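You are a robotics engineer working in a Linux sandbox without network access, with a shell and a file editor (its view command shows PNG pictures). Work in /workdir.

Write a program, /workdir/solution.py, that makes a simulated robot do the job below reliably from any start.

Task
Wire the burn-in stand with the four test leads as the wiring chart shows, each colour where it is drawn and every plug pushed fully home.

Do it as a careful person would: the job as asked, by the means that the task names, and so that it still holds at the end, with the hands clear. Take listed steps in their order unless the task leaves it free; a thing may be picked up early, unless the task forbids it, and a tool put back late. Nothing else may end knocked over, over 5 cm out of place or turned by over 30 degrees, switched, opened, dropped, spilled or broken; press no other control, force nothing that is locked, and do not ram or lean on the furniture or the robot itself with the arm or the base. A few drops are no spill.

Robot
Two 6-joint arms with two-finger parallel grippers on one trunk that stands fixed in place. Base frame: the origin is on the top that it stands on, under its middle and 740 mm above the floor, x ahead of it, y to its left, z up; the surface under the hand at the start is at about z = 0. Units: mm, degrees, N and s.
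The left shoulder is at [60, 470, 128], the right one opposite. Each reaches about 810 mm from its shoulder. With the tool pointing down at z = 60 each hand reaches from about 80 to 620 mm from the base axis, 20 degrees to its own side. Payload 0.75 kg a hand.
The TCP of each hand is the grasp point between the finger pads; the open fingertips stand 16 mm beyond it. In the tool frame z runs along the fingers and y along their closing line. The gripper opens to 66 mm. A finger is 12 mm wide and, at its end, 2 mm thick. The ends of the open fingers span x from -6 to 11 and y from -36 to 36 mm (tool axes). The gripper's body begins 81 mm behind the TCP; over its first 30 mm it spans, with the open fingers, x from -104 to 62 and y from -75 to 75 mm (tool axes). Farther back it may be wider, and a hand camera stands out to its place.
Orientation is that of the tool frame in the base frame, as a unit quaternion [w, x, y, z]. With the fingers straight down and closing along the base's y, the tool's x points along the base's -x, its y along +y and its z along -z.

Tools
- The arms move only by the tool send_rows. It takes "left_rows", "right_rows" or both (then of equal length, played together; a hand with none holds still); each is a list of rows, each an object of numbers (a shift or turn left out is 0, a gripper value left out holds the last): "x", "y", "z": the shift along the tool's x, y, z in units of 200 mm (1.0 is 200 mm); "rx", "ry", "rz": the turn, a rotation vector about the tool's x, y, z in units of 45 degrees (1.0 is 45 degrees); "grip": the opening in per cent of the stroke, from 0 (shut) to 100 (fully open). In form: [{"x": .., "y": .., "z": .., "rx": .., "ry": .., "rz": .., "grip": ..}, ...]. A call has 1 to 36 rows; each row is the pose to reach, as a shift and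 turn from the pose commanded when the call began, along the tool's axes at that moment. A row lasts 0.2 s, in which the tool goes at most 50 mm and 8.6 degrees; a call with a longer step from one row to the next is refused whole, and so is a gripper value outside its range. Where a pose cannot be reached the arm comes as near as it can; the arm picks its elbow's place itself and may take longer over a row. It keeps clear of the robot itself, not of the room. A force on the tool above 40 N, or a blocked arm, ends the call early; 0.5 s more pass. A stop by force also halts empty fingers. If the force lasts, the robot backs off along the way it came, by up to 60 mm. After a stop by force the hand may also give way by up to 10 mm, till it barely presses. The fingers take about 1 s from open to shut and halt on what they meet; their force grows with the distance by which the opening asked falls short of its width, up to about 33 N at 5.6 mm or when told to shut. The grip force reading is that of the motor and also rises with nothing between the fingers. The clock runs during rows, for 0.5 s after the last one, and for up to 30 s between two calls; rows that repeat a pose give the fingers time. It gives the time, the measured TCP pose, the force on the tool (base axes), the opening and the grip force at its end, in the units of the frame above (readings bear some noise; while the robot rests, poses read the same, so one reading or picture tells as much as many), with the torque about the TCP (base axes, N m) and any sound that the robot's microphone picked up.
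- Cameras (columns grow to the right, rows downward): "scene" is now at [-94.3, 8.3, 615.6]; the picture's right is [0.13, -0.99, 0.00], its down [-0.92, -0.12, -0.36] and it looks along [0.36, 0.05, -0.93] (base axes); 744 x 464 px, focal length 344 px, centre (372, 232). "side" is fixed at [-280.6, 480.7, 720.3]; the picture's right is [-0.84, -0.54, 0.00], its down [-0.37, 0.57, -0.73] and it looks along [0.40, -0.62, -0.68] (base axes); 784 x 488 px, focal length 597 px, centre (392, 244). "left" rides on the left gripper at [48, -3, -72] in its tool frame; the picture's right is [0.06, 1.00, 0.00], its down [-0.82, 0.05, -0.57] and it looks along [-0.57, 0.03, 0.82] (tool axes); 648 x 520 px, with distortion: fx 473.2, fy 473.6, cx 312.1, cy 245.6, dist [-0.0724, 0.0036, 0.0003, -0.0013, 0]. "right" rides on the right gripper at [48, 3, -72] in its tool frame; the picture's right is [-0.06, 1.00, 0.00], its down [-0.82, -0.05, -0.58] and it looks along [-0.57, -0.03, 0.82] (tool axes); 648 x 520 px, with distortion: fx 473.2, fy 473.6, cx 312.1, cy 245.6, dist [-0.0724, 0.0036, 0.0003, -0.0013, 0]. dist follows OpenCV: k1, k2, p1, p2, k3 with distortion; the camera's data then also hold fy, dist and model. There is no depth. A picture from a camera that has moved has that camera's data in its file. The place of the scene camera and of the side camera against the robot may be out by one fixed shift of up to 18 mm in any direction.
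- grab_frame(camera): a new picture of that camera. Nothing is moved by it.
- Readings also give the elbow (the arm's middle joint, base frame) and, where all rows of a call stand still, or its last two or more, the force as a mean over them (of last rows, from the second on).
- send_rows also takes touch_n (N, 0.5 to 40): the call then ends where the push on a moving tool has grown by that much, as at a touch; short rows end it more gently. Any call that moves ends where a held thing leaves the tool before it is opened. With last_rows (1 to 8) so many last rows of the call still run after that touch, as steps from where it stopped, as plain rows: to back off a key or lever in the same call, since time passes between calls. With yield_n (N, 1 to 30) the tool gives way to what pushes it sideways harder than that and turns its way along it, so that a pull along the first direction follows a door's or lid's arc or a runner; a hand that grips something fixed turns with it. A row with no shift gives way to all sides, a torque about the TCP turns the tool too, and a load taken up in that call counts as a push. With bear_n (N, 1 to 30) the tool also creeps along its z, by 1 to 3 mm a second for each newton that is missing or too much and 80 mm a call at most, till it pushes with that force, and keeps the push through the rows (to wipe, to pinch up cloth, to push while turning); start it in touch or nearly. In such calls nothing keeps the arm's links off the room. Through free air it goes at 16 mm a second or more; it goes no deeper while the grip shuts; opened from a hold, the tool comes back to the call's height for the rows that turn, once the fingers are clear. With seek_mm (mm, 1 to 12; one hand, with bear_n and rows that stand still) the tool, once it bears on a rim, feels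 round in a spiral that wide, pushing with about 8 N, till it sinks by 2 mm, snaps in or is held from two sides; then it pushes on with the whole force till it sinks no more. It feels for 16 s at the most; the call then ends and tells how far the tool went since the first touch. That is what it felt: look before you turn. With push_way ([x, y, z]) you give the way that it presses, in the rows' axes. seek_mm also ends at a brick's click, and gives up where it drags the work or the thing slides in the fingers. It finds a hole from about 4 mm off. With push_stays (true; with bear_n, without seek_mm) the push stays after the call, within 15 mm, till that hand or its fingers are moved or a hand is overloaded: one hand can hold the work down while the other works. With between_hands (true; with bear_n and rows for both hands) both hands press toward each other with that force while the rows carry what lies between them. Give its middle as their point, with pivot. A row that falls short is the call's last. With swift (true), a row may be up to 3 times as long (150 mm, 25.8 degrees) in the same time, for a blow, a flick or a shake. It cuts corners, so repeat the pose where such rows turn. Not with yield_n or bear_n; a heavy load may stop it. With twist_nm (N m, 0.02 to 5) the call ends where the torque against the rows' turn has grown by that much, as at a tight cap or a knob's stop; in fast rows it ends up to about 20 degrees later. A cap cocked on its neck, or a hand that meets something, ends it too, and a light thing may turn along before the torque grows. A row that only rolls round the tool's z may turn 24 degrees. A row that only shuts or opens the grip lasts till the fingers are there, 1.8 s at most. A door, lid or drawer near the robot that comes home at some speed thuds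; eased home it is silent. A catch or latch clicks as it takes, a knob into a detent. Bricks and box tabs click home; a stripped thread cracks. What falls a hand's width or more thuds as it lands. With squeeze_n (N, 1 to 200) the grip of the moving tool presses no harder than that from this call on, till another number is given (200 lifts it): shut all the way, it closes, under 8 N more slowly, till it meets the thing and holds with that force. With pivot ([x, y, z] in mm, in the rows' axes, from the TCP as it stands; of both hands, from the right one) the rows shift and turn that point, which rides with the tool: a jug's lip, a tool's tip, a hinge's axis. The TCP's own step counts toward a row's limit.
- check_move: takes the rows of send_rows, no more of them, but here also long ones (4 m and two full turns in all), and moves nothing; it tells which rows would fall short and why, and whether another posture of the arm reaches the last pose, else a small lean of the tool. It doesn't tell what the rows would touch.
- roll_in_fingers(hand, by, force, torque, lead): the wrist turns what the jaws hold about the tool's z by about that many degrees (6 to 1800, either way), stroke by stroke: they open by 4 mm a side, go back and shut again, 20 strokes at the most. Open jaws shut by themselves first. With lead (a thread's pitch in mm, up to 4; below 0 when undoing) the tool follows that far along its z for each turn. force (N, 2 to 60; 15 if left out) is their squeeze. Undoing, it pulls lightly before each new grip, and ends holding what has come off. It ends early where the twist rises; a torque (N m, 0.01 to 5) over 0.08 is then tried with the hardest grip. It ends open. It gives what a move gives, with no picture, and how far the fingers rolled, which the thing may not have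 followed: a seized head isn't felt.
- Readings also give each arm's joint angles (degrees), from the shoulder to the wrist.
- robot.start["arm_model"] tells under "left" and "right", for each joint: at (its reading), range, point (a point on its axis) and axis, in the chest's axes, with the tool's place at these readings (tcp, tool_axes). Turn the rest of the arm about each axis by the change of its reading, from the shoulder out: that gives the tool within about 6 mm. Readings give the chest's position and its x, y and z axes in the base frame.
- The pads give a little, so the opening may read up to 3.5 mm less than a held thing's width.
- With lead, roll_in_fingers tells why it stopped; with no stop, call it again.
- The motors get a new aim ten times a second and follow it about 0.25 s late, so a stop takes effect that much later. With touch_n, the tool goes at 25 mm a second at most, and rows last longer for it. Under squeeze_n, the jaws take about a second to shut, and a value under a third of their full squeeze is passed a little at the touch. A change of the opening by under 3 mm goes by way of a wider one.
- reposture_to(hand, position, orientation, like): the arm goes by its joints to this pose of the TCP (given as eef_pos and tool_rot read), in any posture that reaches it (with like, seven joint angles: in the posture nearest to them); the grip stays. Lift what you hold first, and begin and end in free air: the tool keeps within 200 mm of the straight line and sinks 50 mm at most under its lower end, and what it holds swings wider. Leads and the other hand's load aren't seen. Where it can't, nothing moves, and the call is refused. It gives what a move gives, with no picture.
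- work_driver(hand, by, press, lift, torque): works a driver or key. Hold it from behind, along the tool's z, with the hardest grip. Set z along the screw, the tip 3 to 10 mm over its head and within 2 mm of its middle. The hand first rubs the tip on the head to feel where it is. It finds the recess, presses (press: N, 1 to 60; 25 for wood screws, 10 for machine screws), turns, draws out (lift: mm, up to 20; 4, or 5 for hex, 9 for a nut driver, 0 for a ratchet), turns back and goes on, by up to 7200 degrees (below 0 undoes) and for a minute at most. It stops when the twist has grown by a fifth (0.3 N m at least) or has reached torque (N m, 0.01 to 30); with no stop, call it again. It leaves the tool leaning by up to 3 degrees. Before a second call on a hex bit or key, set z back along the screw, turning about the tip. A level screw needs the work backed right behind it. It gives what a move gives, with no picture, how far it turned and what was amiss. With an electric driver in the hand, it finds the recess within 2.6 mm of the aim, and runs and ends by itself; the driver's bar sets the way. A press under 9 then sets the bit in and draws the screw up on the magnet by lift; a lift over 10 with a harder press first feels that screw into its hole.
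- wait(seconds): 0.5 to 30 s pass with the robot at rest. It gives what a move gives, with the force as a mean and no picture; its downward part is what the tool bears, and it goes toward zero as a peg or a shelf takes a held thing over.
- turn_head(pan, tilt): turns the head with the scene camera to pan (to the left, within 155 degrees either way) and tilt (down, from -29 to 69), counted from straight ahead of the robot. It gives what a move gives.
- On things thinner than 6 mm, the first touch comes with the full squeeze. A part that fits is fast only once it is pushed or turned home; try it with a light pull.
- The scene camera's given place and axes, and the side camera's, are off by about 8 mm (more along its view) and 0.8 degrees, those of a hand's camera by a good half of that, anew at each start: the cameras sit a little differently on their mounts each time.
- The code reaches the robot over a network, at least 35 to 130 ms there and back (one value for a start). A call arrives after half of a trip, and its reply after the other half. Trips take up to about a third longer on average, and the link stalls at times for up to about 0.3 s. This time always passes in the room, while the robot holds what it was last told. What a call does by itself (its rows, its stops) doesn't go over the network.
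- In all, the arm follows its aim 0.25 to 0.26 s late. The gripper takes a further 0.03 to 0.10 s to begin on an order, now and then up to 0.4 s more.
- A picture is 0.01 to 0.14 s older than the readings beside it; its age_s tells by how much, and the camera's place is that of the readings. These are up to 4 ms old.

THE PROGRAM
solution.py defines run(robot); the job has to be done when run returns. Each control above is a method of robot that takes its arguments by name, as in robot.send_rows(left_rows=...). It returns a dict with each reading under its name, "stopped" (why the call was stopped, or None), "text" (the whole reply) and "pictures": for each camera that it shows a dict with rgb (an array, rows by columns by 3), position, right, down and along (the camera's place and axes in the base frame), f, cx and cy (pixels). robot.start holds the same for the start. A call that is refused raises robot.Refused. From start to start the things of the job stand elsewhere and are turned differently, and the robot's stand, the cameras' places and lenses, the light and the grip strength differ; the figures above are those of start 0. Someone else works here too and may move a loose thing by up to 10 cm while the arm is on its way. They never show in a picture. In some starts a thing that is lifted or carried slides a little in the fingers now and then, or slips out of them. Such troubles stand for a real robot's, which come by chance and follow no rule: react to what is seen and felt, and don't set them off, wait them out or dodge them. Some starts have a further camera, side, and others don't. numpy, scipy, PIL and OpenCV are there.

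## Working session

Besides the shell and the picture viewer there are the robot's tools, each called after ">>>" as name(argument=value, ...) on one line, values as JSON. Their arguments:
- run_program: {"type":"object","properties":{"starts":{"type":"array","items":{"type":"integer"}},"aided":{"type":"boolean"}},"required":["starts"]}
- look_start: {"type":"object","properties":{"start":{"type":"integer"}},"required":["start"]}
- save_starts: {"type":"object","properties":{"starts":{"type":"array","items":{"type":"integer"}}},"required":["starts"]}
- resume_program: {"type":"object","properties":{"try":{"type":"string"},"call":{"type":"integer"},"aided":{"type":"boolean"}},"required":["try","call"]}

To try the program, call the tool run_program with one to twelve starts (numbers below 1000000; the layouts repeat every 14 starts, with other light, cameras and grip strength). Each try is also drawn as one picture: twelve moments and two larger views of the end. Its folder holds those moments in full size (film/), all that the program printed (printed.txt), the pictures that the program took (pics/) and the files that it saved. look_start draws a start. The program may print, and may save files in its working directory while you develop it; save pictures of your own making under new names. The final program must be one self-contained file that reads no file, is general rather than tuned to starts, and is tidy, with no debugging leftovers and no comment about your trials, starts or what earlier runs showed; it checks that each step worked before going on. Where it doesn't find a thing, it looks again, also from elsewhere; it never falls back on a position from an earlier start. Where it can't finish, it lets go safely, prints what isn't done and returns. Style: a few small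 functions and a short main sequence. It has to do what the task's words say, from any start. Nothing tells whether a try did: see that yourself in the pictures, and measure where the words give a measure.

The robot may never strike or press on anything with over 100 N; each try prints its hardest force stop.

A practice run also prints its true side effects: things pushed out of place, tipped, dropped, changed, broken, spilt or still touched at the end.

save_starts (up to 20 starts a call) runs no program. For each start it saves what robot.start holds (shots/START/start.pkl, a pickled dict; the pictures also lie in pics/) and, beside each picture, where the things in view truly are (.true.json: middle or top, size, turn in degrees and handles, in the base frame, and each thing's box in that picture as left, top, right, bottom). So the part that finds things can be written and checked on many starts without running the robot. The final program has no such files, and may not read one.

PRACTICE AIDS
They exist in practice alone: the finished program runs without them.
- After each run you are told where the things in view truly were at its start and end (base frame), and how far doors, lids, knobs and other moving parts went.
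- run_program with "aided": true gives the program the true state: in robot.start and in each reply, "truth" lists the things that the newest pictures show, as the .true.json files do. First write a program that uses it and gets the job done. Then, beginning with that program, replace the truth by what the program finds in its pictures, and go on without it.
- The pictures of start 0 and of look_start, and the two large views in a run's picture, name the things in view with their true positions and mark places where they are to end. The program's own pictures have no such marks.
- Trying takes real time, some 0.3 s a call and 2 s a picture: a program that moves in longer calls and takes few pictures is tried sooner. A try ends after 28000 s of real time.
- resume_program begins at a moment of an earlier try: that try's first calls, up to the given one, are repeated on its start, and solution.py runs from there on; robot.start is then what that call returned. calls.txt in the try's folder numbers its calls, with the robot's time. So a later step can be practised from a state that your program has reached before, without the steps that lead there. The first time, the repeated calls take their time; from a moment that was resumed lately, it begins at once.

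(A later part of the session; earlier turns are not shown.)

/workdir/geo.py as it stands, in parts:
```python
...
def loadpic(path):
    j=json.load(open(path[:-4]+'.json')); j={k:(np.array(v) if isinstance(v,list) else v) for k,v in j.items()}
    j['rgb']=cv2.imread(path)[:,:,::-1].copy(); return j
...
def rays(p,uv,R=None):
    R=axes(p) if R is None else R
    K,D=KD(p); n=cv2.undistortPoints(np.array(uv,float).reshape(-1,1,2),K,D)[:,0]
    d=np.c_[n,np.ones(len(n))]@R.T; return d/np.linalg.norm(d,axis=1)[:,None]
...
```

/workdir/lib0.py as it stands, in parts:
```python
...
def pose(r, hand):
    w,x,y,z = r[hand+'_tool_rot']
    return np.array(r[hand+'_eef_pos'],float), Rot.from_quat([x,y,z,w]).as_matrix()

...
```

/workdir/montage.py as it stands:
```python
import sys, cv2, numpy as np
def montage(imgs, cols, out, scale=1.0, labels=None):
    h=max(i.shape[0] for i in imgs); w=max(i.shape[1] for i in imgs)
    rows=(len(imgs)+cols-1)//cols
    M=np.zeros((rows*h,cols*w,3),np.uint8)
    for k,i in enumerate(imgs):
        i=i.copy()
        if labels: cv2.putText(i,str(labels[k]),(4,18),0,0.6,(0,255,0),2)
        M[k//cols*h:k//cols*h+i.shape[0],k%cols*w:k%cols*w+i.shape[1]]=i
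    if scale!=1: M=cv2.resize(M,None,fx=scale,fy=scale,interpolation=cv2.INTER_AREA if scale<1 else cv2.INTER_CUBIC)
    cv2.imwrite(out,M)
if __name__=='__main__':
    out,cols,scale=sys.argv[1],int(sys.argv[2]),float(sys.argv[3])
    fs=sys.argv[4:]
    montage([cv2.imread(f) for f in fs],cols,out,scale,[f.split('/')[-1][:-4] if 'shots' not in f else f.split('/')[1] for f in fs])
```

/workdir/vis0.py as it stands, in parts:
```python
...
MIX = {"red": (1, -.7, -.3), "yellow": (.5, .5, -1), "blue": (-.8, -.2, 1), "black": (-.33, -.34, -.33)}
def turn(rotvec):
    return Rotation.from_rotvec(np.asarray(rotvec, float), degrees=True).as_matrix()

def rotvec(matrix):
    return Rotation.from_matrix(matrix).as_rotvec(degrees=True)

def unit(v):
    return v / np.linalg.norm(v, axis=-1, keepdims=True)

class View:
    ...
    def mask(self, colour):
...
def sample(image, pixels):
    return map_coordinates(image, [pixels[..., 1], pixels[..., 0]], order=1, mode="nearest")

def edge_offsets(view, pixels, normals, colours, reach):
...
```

View /workdir/v/a.png

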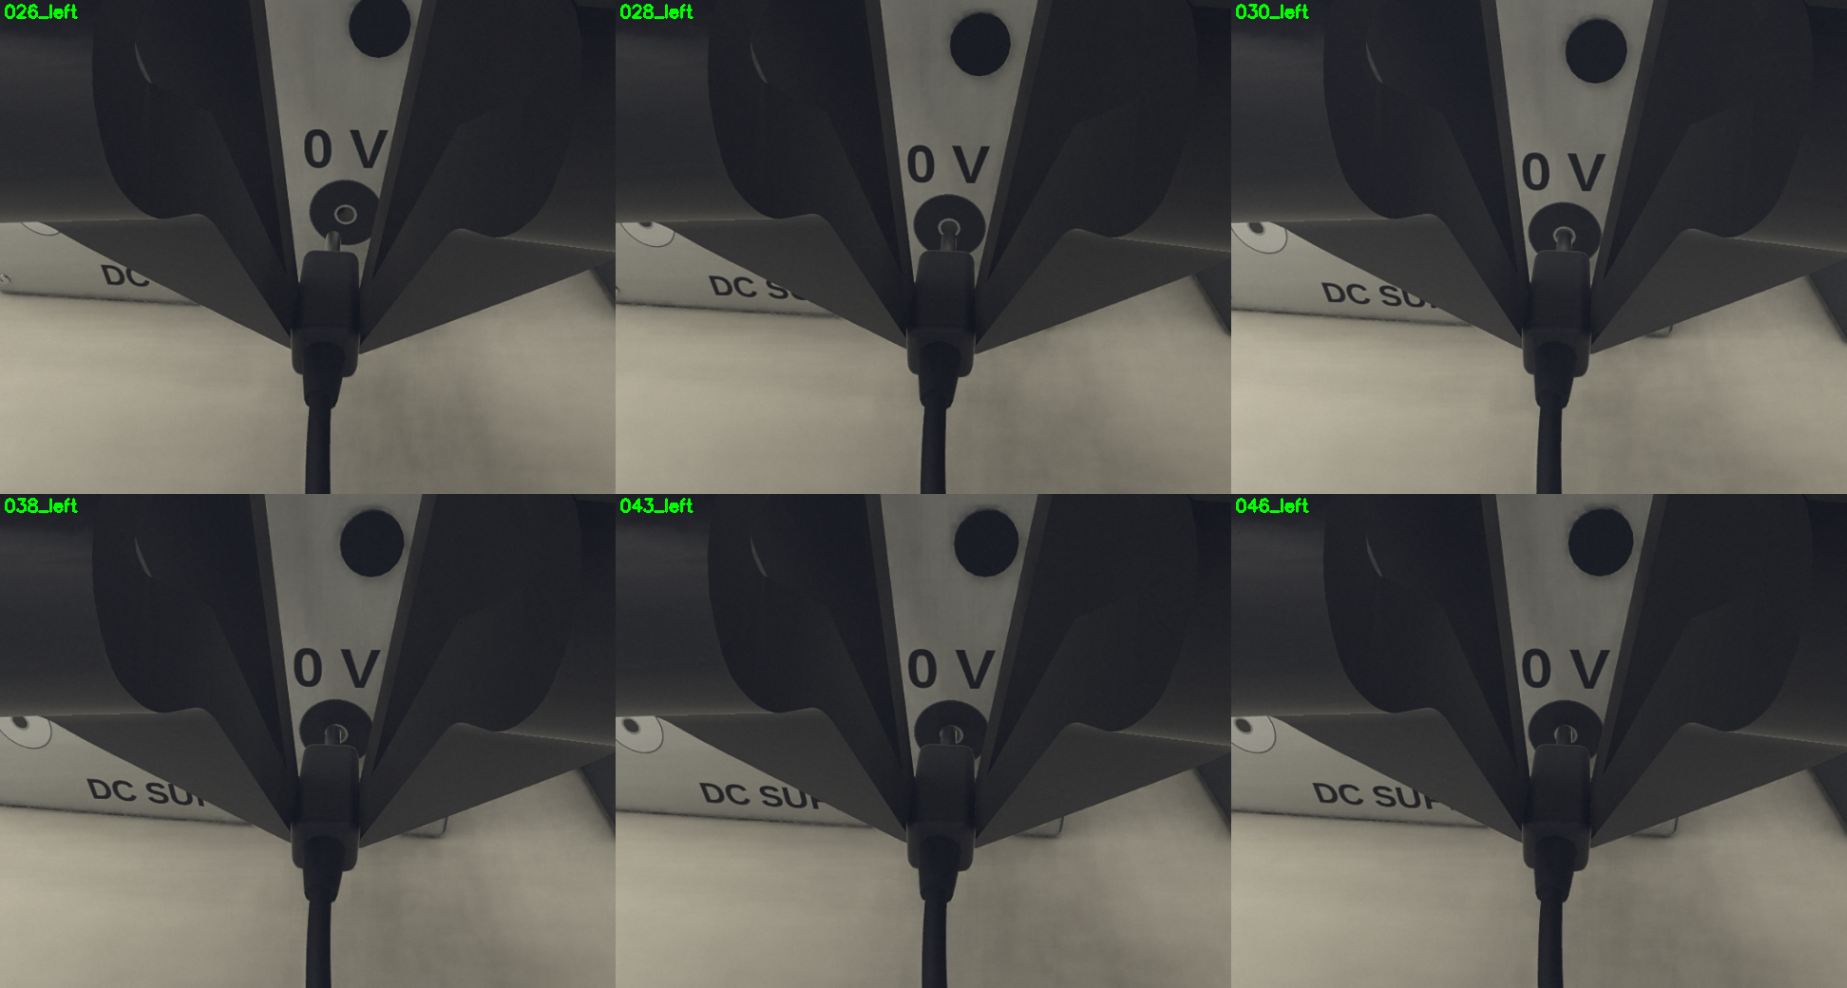

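```bash
cd /workdir && cat >> geo.py <<'EOF'
def SV(s,hand,k):
    """survey picture k (0..6) of a hand in run 010"""
    fs=sorted(f for f in glob.glob(f'/workdir/runs/010_start{s}/pics/*_{hand}.png') if not f.split('/')[-1].startswith('000'))
    return loadpic(fs[k])
def TR(s):
    out=[]
    for f in glob.glob(f'/workdir/shots/{s}/pics/*.true.json'):
        for t in json.load(open(f))['things']:
            if not any(t['name']==o['name'] and t['centre']==o['centre'] for o in out): out.append(t)
    return out
EOF
cat > t2.py <<'EOF'
from geo import SV
from vis0 import *
from montage import montage
ims=[]
for s in range(12):
    for h in ('left','right'):
        vs=[View(SV(s,h,k)) for k in range(3)]
        comp=np.max([v.rgb for v in vs],0)
        ims.append(np.clip(comp[::-1,::-1,::-1]*200,0,255).astype(np.uint8))
montage(ims,6,'v/a.png',0.45)
EOF
python3 t2.py
```

```text
(no output)
```

View /workdir/v/a.png

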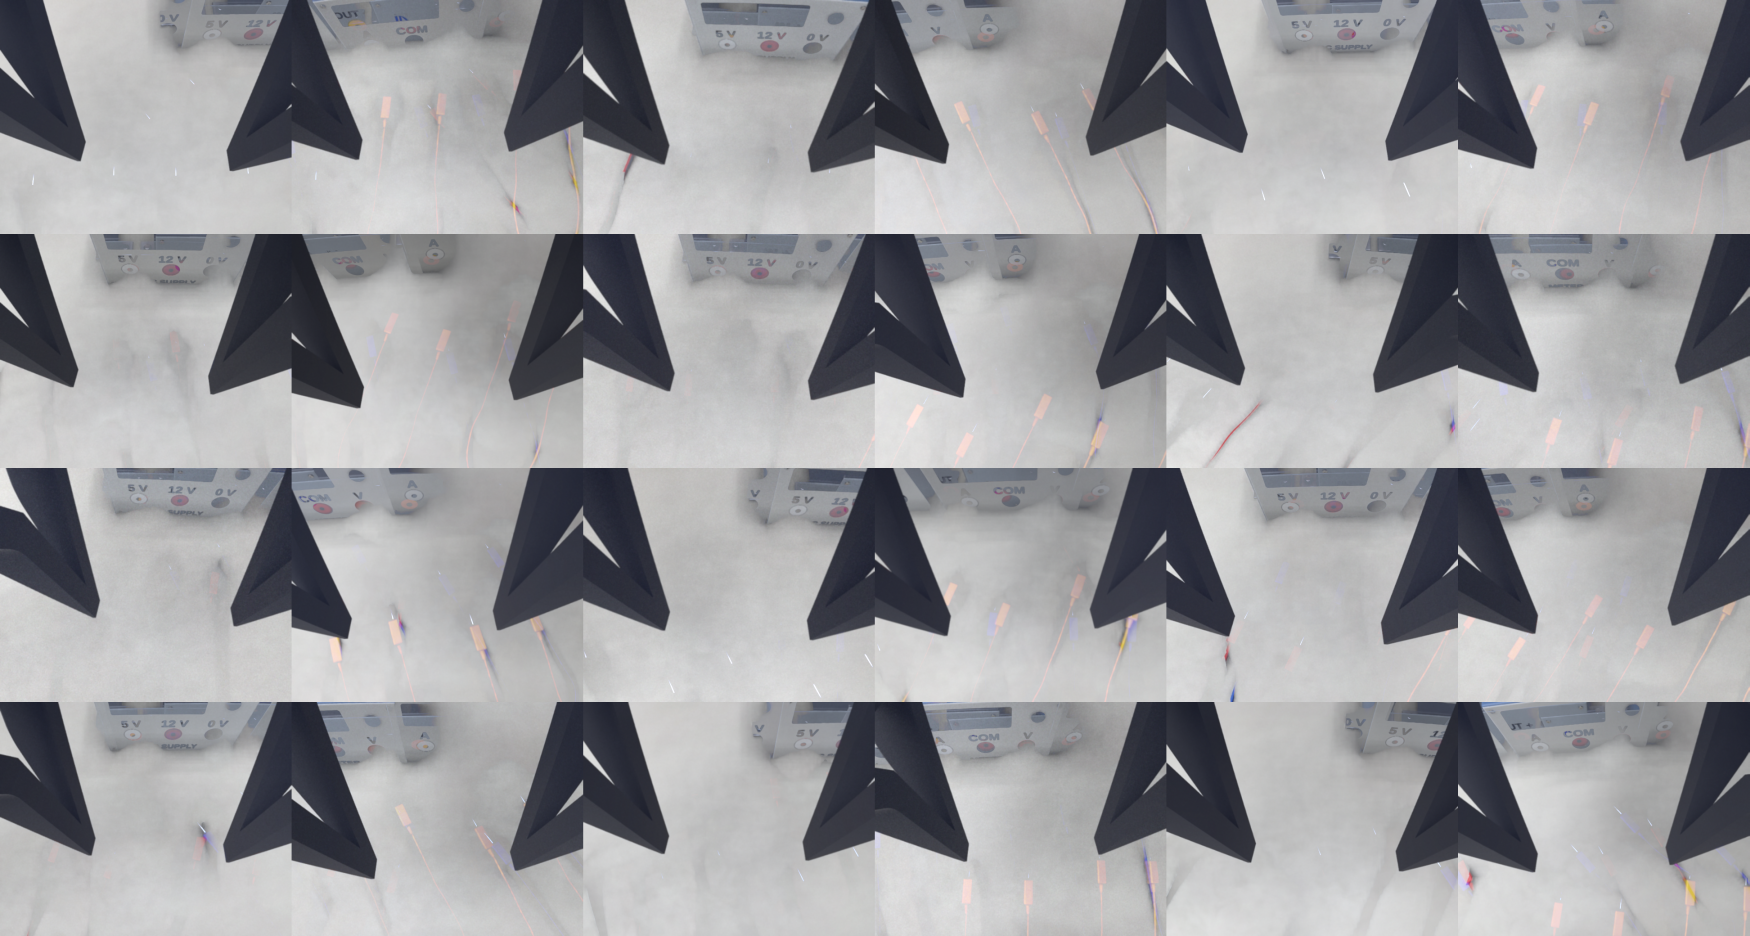

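```bash
cd /workdir && cat > t3.py <<'EOF'
import pickle
from vis0 import *
from lib0 import pose
np.set_printoptions(precision=4,suppress=True,linewidth=150)
M={}
for h in ('left','right'):
    A=[];B=[]
    for s in range(20):
        st=pickle.load(open(f'shots/{s}/start.pkl','rb'))
        p,R=pose(st,h); v=View(st['pictures'][h])
        A.append(R.T@(v.place-p)); B.append(rotvec(R.T@v.axes))
    print(h,np.mean(A,0),np.std(A,0),np.mean(B,0),np.std(B,0)); print(turn(np.mean(B,0)))
    M[h]=(np.mean(A,0),turn(np.mean(B,0)))
print({k:(v if k!='rgb' else v.shape) for k,v in st['pictures']['left'].items()})
pickle.dump(M,open('mount.pkl','wb'))
print(st.keys())
EOF
python3 t3.py
```

```text
left [ 47.6655  -2.9128 -72.0771] [0.3178 0.3783 0.1525] [-28.077  -26.4443  83.6096] [0.0861 0.0747 0.0838]
[[ 0.0601 -0.8167 -0.5739]
 [ 0.9982  0.0492  0.0345]
 [ 0.0001 -0.575   0.8182]]
right [ 47.6145   2.7736 -70.8686] [0.4432 0.4498 0.1773] [-26.8761 -28.5167  90.2124] [0.0843 0.0599 0.0797]
[[-0.0598 -0.8167 -0.5739]
 [ 0.9982 -0.049  -0.0342]
 [-0.0002 -0.5749  0.8182]]
{'position': array([240.9,  13.7, 324.2]), 'right': array([-0.0569,  0.9982,  0.0158]), 'down': array([0.8211, 0.0378, 0.5696]), 'along': array([ 0.5679,  0.0454, -0.8218]), 'f': 473.2, 'cx': 312.1, 'cy': 245.6, 'fy': 473.6, 'dist': array([-0.0724,  0.0036,  0.0003, -0.0013,  0.    ]), 'model': 'radial', 'age_s': 0.038, 'rgb': (520, 648, 3)}
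dict_keys(['stopped', 'text', 'clock', 'left_eef_pos', 'left_tool_rot', 'left_contact_force', 'left_torque', 'left_gripper_width', 'left_grip_force', 'left_joint angles', 'left_elbow', 'right_eef_pos', 'right_tool_rot', 'right_contact_force', 'right_torque', 'right_gripper_width', 'right_grip_force', 'right_joint angles', 'right_elbow', 'chest position', 'chest axes', 'pictures', 'arm_model'])
```

```bash
cd /workdir && cat > t4.py <<'EOF'
import pickle
from geo import SV, P as Pic
from vis0 import *
from scipy.optimize import least_squares
np.set_printoptions(precision=2,suppress=True,linewidth=150)
M=pickle.load(open('mount.pkl','rb'))
def lines(v):
    """corner pixels of both fingers from dark mask; returns subpixel edge points for 3 edges x 2 fingers"""
    g=v.rgb.mean(2); m=(g<0.5).astype(np.uint8)
    n,lab,st,_=cv2.connectedComponentsWithStats(m)
    big=np.argsort(-st[1:,4])[:2]+1
    out={}
    for b in big:
        c=max(cv2.findContours((lab==b).astype(np.uint8),cv2.RETR_EXTERNAL,cv2.CHAIN_APPROX_NONE)[0],key=len)
        ap=cv2.approxPolyDP(c,3,True)[:,0].astype(float)
        side=1 if ap[:,0].mean()>324 else -1
        i2=np.argmin(ap[:,1]); i1=np.argmin(ap[:,0]*side)
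        N=len(ap); d=1 if (i1-i2)%N==1 else -1
        if (i2+d)%N!=i1: print('odd',ap)
        B,T2,T1,A=[ap[(i2+k*d)%N] for k in (-1,0,1,2)]
        cen=ap.mean(0)
        for name,(a,b_) in dict(B=(T2,B),T=(T1,T2),A=(T1,A)).items():
            L=np.linalg.norm(b_-a); u=(b_-a)/L; nn=np.array([u[1],-u[0]]); nn*=np.sign(nn@(a-cen))
            px=a+u*np.linspace(6,min(L-8,260 if name=='A' else 130),10)[:,None]
            off,f=edge_offsets(v,px,np.tile(nn,(10,1)),np.full(10,'black'),4)
            out[side,name]=px+nn*off[:,None]
        out[side,'c']=np.array([B,T2,T1,A])
    return out
D=[]
for s in range(12):
    for h in ('left','right'):
        vs=[View(SV(s,h,k),*M[h]) for k in range(3)]
        v=vs[0]; v.rgb=np.max([x.rgb for x in vs],0); v.strength={'black':v.rgb@np.float32(MIX['black'])}
        o=lines(v); D.append((s,h,33.,{k:v.rays(p)@v.axes for k,p in o.items() if k[1]!='c'},o))
for h in ('left','right'):
  for side in (-1,1):
    c=np.mean([d[4][side,'c'] for d in D if d[1]==h],0)
    v=View(SV(0,h,0),*M[h]); r=v.rays(c); print(h,side,(v.place+r*((33*side-v.place[1])/r[:,1:2])).round(1).tolist())
pickle.dump(D,open('fing.pkl','wb'))
EOF
python3 t4.py
```

```text
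odd [[143. 139.]
 [  0. 173.]
 [  0. 288.]
 [ 19. 277.]
 [  0. 299.]
 [  0. 519.]
 [ 16. 519.]
 [ 20. 511.]
 [150. 517.]
 [151. 488.]
 [ 77. 484.]
 [ 68. 499.]
 [ 25. 494.]
 [ 64. 396.]
 [ 69. 398.]
 [ 65. 390.]
 [149. 182.]]
left -1 [[23.5, -33.0, -31.3], [7.2, -33.0, 14.7], [-2.7, -33.0, 15.1], [-11.3, -33.0, -36.8]]
left 1 [[23.5, 33.0, -33.6], [5.6, 33.0, 18.2], [-4.6, 33.0, 18.0], [-14.8, 33.0, -42.1]]
right -1 [[22.5, -33.0, -28.5], [4.8, -33.0, 22.4], [-5.7, -33.0, 22.0], [-16.1, -33.0, -41.7]]
right 1 [[25.1, 33.0, -33.3], [9.0, 33.0, 13.1], [-0.5, 33.0, 13.3], [-8.9, 33.0, -37.1]]
```

```bash
cd /workdir && cat > t5.py <<'EOF'
import pickle
from geo import SV, P as Pic
from vis0 import *
from scipy.optimize import least_squares
np.set_printoptions(precision=2,suppress=True,linewidth=150)
M=pickle.load(open('mount.pkl','rb')); D=pickle.load(open('fing.pkl','rb'))
# closed picture, start 0 left
p=Pic('008',46); v=View(p,*M['left'])
def up(u,w): return np.array([647-(u/0.95)%648,519-(w/0.95)%520])
segs={(1,'A'):(up(1497,505),up(1519,720)),(-1,'A'):(up(1655,505),up(1610,720)),(1,'B'):(up(1515,838),up(1330,738)),(-1,'B'):(up(1600,843),up(1780,778))}
o={}
for k,(a,b) in segs.items():
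    u=unit(b-a); nn=np.array([u[1],-u[0]]); px=np.linspace(a,b,10)
    if sample(v.strength['black'],px+6*nn).mean()>sample(v.strength['black'],px-6*nn).mean(): nn=-nn
    off,f=edge_offsets(v,px,np.tile(nn,(10,1)),np.full(10,'black'),5); print(k,off.round(1))
    o[k]=v.rays(px+nn*off[:,None])@v.axes
obs=[(i,d[1],33.,d[3]) for i,d in enumerate(D)]+[(0,'left',5.95,o)]
def model(x):
    # B,T2,T1,A ; B and A have fixed z
    return np.array([[x[0],x[1],-30],[x[2],x[3],x[4]],[x[5],x[6],x[7]],[x[8],x[9],-40],[x[10],x[11],16],[x[12],x[13],16]])
def res(x,show=False):
    m=model(x); cam=x[14:].reshape(-1,6); out=[]
    for i,h,half,o in obs:
        C=M[h][0]+cam[i,:3]; R=turn(cam[i,3:])@M[h][1]; rr=[]
        for (side,name),rays in o.items():
            pts=(m+[0,half,0])*[1,side,1]
            a,b={'B':pts[[0,4]],'T':pts[[1,2]],'A':pts[[5,3]]}[name]
            n=unit(np.cross(a-C,b-C)); rr.append((rays@R.T)@n*473)
        out+=rr
        if show: print(i,h,cam[i],np.array([np.sqrt((r**2).mean()) for r in rr]))
    return np.r_[np.concatenate(out)/0.5,(cam/[2.5,2.5,2.5,.3,.3,.3]).ravel(),x[3]/.05,x[6]/.05,(x[4]-16)/.1,(x[7]-16)/.1,(x[10]-x[2])/1,(x[12]-x[5])/1]
x0=np.r_[23,0,6,0,16,-4,0,16,-13,0,6,0,-4,0,np.zeros(24*6)]
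r=least_squares(res,x0,loss='soft_l1',max_nfev=30)
res(r.x,True); print(model(r.x)); c=r.x[14:].reshape(-1,6); print(c.mean(0),c.std(0))
pickle.dump(r.x,open('fing2.pkl','wb'))
EOF
python3 t5.py
```

```text
(1, 'A') [-0.3 -0.   0.2  0.7  1.1  1.6  2.2  2.6  3.1  3.4]
(-1, 'A') [4.5 5.  4.8 4.8 5.1 5.1 5.5 5.5 5.5 5.5]
(1, 'B') [1.6 2.3 3.5 5.5 3.4 5.5 5.5 5.5 4.2 1. ]
(-1, 'B') [1.6 1.7 1.3 1.5 1.4 1.2 1.1 1.  0.6 0.2]
0 left [-6.    3.11  1.44  0.64  2.25 -0.1 ] [3.89 0.12 1.5  3.57 0.26 2.25]
1 right [ 0.18 -2.06  4.49  0.77  0.32  0.53] [0.24 0.26 0.95 0.14 0.22 0.17]
2 left [-2.11  1.32  1.62 -0.34 -0.84  0.02] [0.11 0.23 0.25 0.24 0.31 0.78]
3 right [ 0.2  -2.33  0.54  0.48  0.26  0.37] [0.14 0.15 0.2  0.19 0.18 0.18]
4 left [ 0.73 -0.76  3.08  0.03  0.25  0.15] [0.11 0.15 0.23 0.28 0.33 0.7 ]
5 right [-2.71 -0.02  4.21  0.05 -0.55 -0.33] [0.17 0.16 0.08 0.22 0.25 0.27]
6 left [ 2.88 -2.78 -2.52  0.64  0.42  0.69] [0.52 0.29 1.19 0.52 0.15 0.25]
7 right [-3.91 -1.37  4.38  0.72 -1.23  0.17] [0.12 0.3  0.22 0.17 0.22 0.5 ]
8 left [ 1.04  1.62 -0.77 -0.48 -0.1  -0.58] [0.14 0.16 0.18 0.1  0.12 0.14]
9 right [ 2.15  2.3  -3.76 -0.52  0.14  0.05] [0.43 0.22 0.42 0.37 0.16 0.23]
10 left [ 3.74 -2.98 -3.69  0.75  0.8   0.74] [0.57 0.33 1.54 0.7  0.15 0.33]
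11 right [1.77 0.23 1.05 0.17 0.72 0.22] [0.25 0.28 0.65 0.23 0.15 0.2 ]
12 left [ 4.1   2.75 -1.77 -1.35  0.72 -1.41] [0.52 0.22 1.83 0.24 0.24 0.22]
13 right [-2.21 -4.68  1.96  1.98 -0.41  1.45] [0.65 0.4  2.15 0.71 0.38 2.5 ]
14 left [-0.97  1.    1.18 -0.13 -1.07 -0.55] [0.17 0.21 0.17 0.13 0.18 0.18]
15 right [-0.96 -1.72  1.69  0.32 -0.61 -0.07] [0.19 0.18 0.19 0.16 0.16 0.11]
16 left [-5.14 -1.65  5.67  1.07 -1.38  1.19] [0.43 0.59 0.65 0.59 0.18 1.99]
17 right [ 2.41 -1.69 -4.66  0.2  -0.2   0.48] [0.18 0.19 0.2  0.13 0.14 0.32]
18 left [ 4.3   1.86 -4.3  -0.81  0.3  -0.35] [0.35 0.18 0.8  0.25 0.26 0.33]
19 right [-1.28  0.39 -3.79 -0.24 -1.51  0.05] [0.16 0.25 0.76 0.27 0.48 0.69]
20 left [ 2.19  0.34  0.32 -0.14  0.61  0.37] [0.09 0.18 0.39 0.23 0.26 0.3 ]
21 right [ 5.25  2.06 -7.   -0.63  0.22 -0.64] [0.99 0.14 1.19 0.62 0.29 0.7 ]
22 left [-1.58  2.17  3.06 -0.63 -0.54 -0.5 ] [0.12 0.16 0.17 0.18 0.14 0.23]
23 right [ 2.14 -1.52 -6.75  0.74 -0.9   0.4 ] [0.35 0.22 0.13 0.42 0.23 0.87]
0 left [-6.    3.11  1.44  0.64  2.25 -0.1 ] [10.76  5.6   2.57  1.43]
[[ 20.51   9.09 -30.  ]
 [  6.08  -0.55  16.48]
 [ -4.05  -0.68  16.23]
 [-18.13   2.7  -40.  ]
 [  7.15   1.3   16.  ]
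 [ -3.84  -0.08  16.  ]]
[ 0.26 -0.18 -0.18  0.14 -0.1   0.1 ] [2.95 2.05 3.59 0.71 0.84 0.61]
```

```bash
cd /workdir && python3 - <<'EOF'
import re
s=open('t5.py').read()
s=s.replace("off,f=edge_offsets(v,px,np.tile(nn,(10,1)),np.full(10,'black'),5); print(k,off.round(1))","off,f=edge_offsets(v,px,np.tile(nn,(10,1)),np.full(10,'black'),12); print(k,off.round(1))")
s=s.replace("(1,'B'):(up(1515,838),up(1330,738))","(1,'B'):(up(1512,836),up(1440,800))").replace("up(1780,778)","up(1700,807)").replace("up(1497,505)","up(1505,600)").replace("up(1655,505)","up(1635,600)")
s=s.replace("cam/[2.5,2.5,2.5,.3,.3,.3]","cam/[2.5,2.5,2.5,.1,.1,.1]")
s=s.replace("if show: print","if show and (i<4 or i in (12,13)): print")
open('t5.py','w').write(s)
s=open('t4.py').read()
s=s.replace("260 if name=='A' else 130","130 if name=='A' else 90").replace("print('odd',ap)","print('odd',s,h)")
open('t4.py','w').write(s)
EOF
python3 t4.py >/dev/null; python3 t5.py
```

```text
(1, 'A') [3.  3.  3.3 3.2 3.4 3.4 3.2 3.5 3.7 3.8]
(-1, 'A') [5.  5.2 5.2 5.5 5.5 5.6 5.7 5.9 6.1 6.1]
(1, 'B') [2.  2.1 2.1 5.4 2.  2.3 2.4 2.4 2.2 2.5]
(-1, 'B') [1.6 1.8 1.8 6.6 1.5 1.5 1.2 1.6 1.3 1.2]
0 left [-6.33  2.54  1.48  0.36  2.3  -0.24] [3.18 0.15 1.39 2.81 0.21 1.88]
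1 right [ 0.15 -2.03  4.5   0.81  0.41  0.51] [0.18 0.23 0.54 0.12 0.18 0.16]
2 left [-2.16  1.5   1.59 -0.25 -0.73  0.08] [0.28 0.26 0.3  0.14 0.29 0.47]
3 right [ 0.37 -2.12  0.65  0.58  0.18  0.41] [0.22 0.15 0.19 0.19 0.18 0.12]
12 left [ 3.95  2.56 -1.83 -1.47  0.88 -1.4 ] [0.29 0.19 1.08 0.16 0.24 0.14]
13 right [-2.23 -4.07  1.95  2.31 -0.36  1.52] [0.44 0.44 1.5  0.35 0.39 1.5 ]
0 left [-6.33  2.54  1.48  0.36  2.3  -0.24] [7.57 5.71 1.11 1.73]
[[ 20.89   8.05 -30.  ]
 [  6.08  -0.56  16.52]
 [ -4.1   -0.7   16.24]
 [-17.19   2.31 -40.  ]
 [  6.74   2.87  16.  ]
 [ -4.28   0.15  16.  ]]
[ 0.24 -0.16 -0.17  0.15 -0.04  0.1 ] [3.03 1.89 3.57 0.77 0.84 0.62]
```

```bash
cd /workdir && cat > t5.py <<'EOF'
import pickle,sys
from vis0 import *
from scipy.optimize import least_squares
np.set_printoptions(precision=2,suppress=True,linewidth=150)
M=pickle.load(open('mount.pkl','rb')); D=pickle.load(open('fing.pkl','rb'))
obs=[(i,d[1],33.,d[3]) for i,d in enumerate(D)]
def model(x):
    return np.array([[x[0],x[1],-30],[x[2],x[3],x[4]],[x[5],x[6],x[7]],[x[8],x[9],-40],[x[10],x[11],16],[x[12],x[13],16]])
def res(x,sr,show=False):
    m=model(x); cam=x[14:].reshape(-1,6); out=[]
    for i,h,half,o in obs:
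        C=M[h][0]+cam[i,:3]; R=turn(cam[i,3:])@M[h][1]; rr=[]
        for (side,name),rays in o.items():
            pts=(m+[0,half,0])*[1,side,1]
            a,b={'B':pts[[0,4]],'T':pts[[1,2]],'A':pts[[5,3]]}[name]
            n=unit(np.cross(a-C,b-C)); rr.append((rays@R.T)@n*473)
        out+=rr
        if show and i in (0,1,2,6,10,12,13,16,21): print(i,h,cam[i],np.array([np.sqrt((r**2).mean()) for r in rr]))
    o=np.concatenate(out)
    if show: print('rms',np.sqrt((o**2).mean()),np.median(abs(o)))
    return np.r_[np.arcsinh(o/1.)/1.0,(cam/[2.5,2.5,2.5,sr,sr,sr]).ravel(),x[3]/.05,x[6]/.05,(x[4]-16)/.1,(x[7]-16)/.1,(x[10]-x[2])/1,(x[12]-x[5])/1]
for sr in (0.01,0.4):
    x0=np.r_[23,0,6,0,16,-4,0,16,-13,0,6,0,-4,0,np.zeros(24*6)]
    r=least_squares(res,x0,args=(sr,),max_nfev=30)
    res(r.x,sr,True); print(model(r.x)); c=r.x[14:].reshape(-1,6); print(c.mean(0),c.std(0))
pickle.dump(r.x,open('fing2.pkl','wb'))
EOF
python3 t5.py
```

```text
0 left [-3.21  2.23  1.31  0.   -0.   -0.01] [1.27 0.65 0.36 1.31 0.68 0.37]
1 right [ 0.41 -3.73  2.94  0.    0.   -0.  ] [0.15 0.19 0.23 0.21 0.42 0.56]
2 left [-3.25  1.78 -0.93 -0.    0.    0.  ] [0.51 0.49 0.38 0.68 0.27 0.12]
6 left [ 3.19 -4.59 -3.91 -0.   -0.    0.  ] [0.32 0.19 0.11 0.38 0.15 0.19]
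10 left [ 4.52 -5.04 -4.69 -0.    0.    0.  ] [0.06 0.18 0.09 0.26 0.16 0.26]
12 left [ 4.82  6.44 -2.95  0.   -0.   -0.  ] [0.66 0.18 0.17 0.92 0.11 0.37]
13 right [-3.01 -9.12  0.11  0.    0.   -0.  ] [0.35 0.4  0.49 0.28 0.2  0.18]
16 left [-7.14 -4.41  3.27 -0.   -0.    0.01] [1.41 0.51 0.36 1.08 0.57 0.43]
21 right [ 5.38  3.86 -8.71 -0.    0.    0.  ] [0.2  0.18 0.17 0.25 0.11 0.28]
rms 0.5226192921090894 0.32865379996678334
[[ 16.49  18.81 -30.  ]
 [  8.07  -0.02  16.04]
 [ -1.59  -0.04  16.04]
 [-20.04   3.69 -40.  ]
 [  8.05  -3.71  16.  ]
 [ -1.63  -1.07  16.  ]]
[ 0.   -0.48 -2.08  0.   -0.    0.  ] [3.41 3.59 3.6  0.   0.   0.  ]
0 left [-3.31  1.81  1.32  0.05 -0.05 -0.45] [0.16 0.18 0.1  0.15 0.11 0.13]
1 right [ 0.42 -3.05  2.99  0.34 -0.01  0.19] [0.14 0.2  0.06 0.19 0.18 0.22]
2 left [-3.34  1.88 -0.94 -0.07 -0.05  0.19] [0.12 0.16 0.18 0.13 0.23 0.17]
6 left [ 3.22 -4.25 -3.94  0.05  0.02  0.27] [0.16 0.15 0.1  0.2  0.13 0.1 ]
10 left [ 4.37 -4.78 -4.85  0.04  0.18  0.21] [0.05 0.15 0.09 0.14 0.13 0.13]
12 left [ 4.93  5.19 -2.94 -0.38 -0.01 -0.58] [0.21 0.16 0.15 0.24 0.15 0.24]
13 right [-3.19 -8.19 -0.07  0.41  0.08  0.36] [0.18 0.19 0.15 0.11 0.12 0.1 ]
16 left [-7.05 -3.99  3.33 -0.04 -0.19  0.53] [0.07 0.12 0.13 0.15 0.08 0.08]
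21 right [ 5.31  4.01 -8.76  0.09  0.08 -0.04] [0.08 0.16 0.12 0.15 0.14 0.17]
rms 0.1543313555585386 0.10119165063094027
[[ 16.42  19.05 -30.  ]
 [  6.83  -0.02  16.03]
 [ -2.87  -0.04  16.05]
 [-20.58   3.94 -40.  ]
 [  6.8   -0.05  16.  ]
 [ -2.92  -0.46  16.  ]]
[-0.   -0.43 -2.06  0.02 -0.04  0.03] [3.34 3.16 3.61 0.24 0.19 0.3 ]
```

```bash
cd /workdir
cat > t6.py <<'EOF'
from geo import SV
from vis0 import *
from montage import montage
import sys
ims=[]
for s,h,k in [(0,'left',5),(1,'left',4),(2,'right',4),(3,'right',5),(4,'left',1),(5,'right',1),(6,'left',5),(7,'right',6),(8,'left',2),(9,'right',2),(10,'left',4),(11,'right',5)]:
    p=SV(s,h,k); v=View(p)
    im=np.clip(v.rgb[:,:,::-1]*190,0,255).astype(np.uint8)
    for c,col in dict(red=(255,255,0),yellow=(255,0,255),blue=(0,255,255),black=(0,255,0)).items():
        cs,_=cv2.findContours(v.mask(c).astype(np.uint8),cv2.RETR_LIST,cv2.CHAIN_APPROX_NONE)
        cv2.drawContours(im,cs,-1,col,1)
    ims.append(im[::-1,::-1])
montage(ims,4,'v/a.png',0.75)
EOF
python3 t6.py
```

```text
(no output)
```

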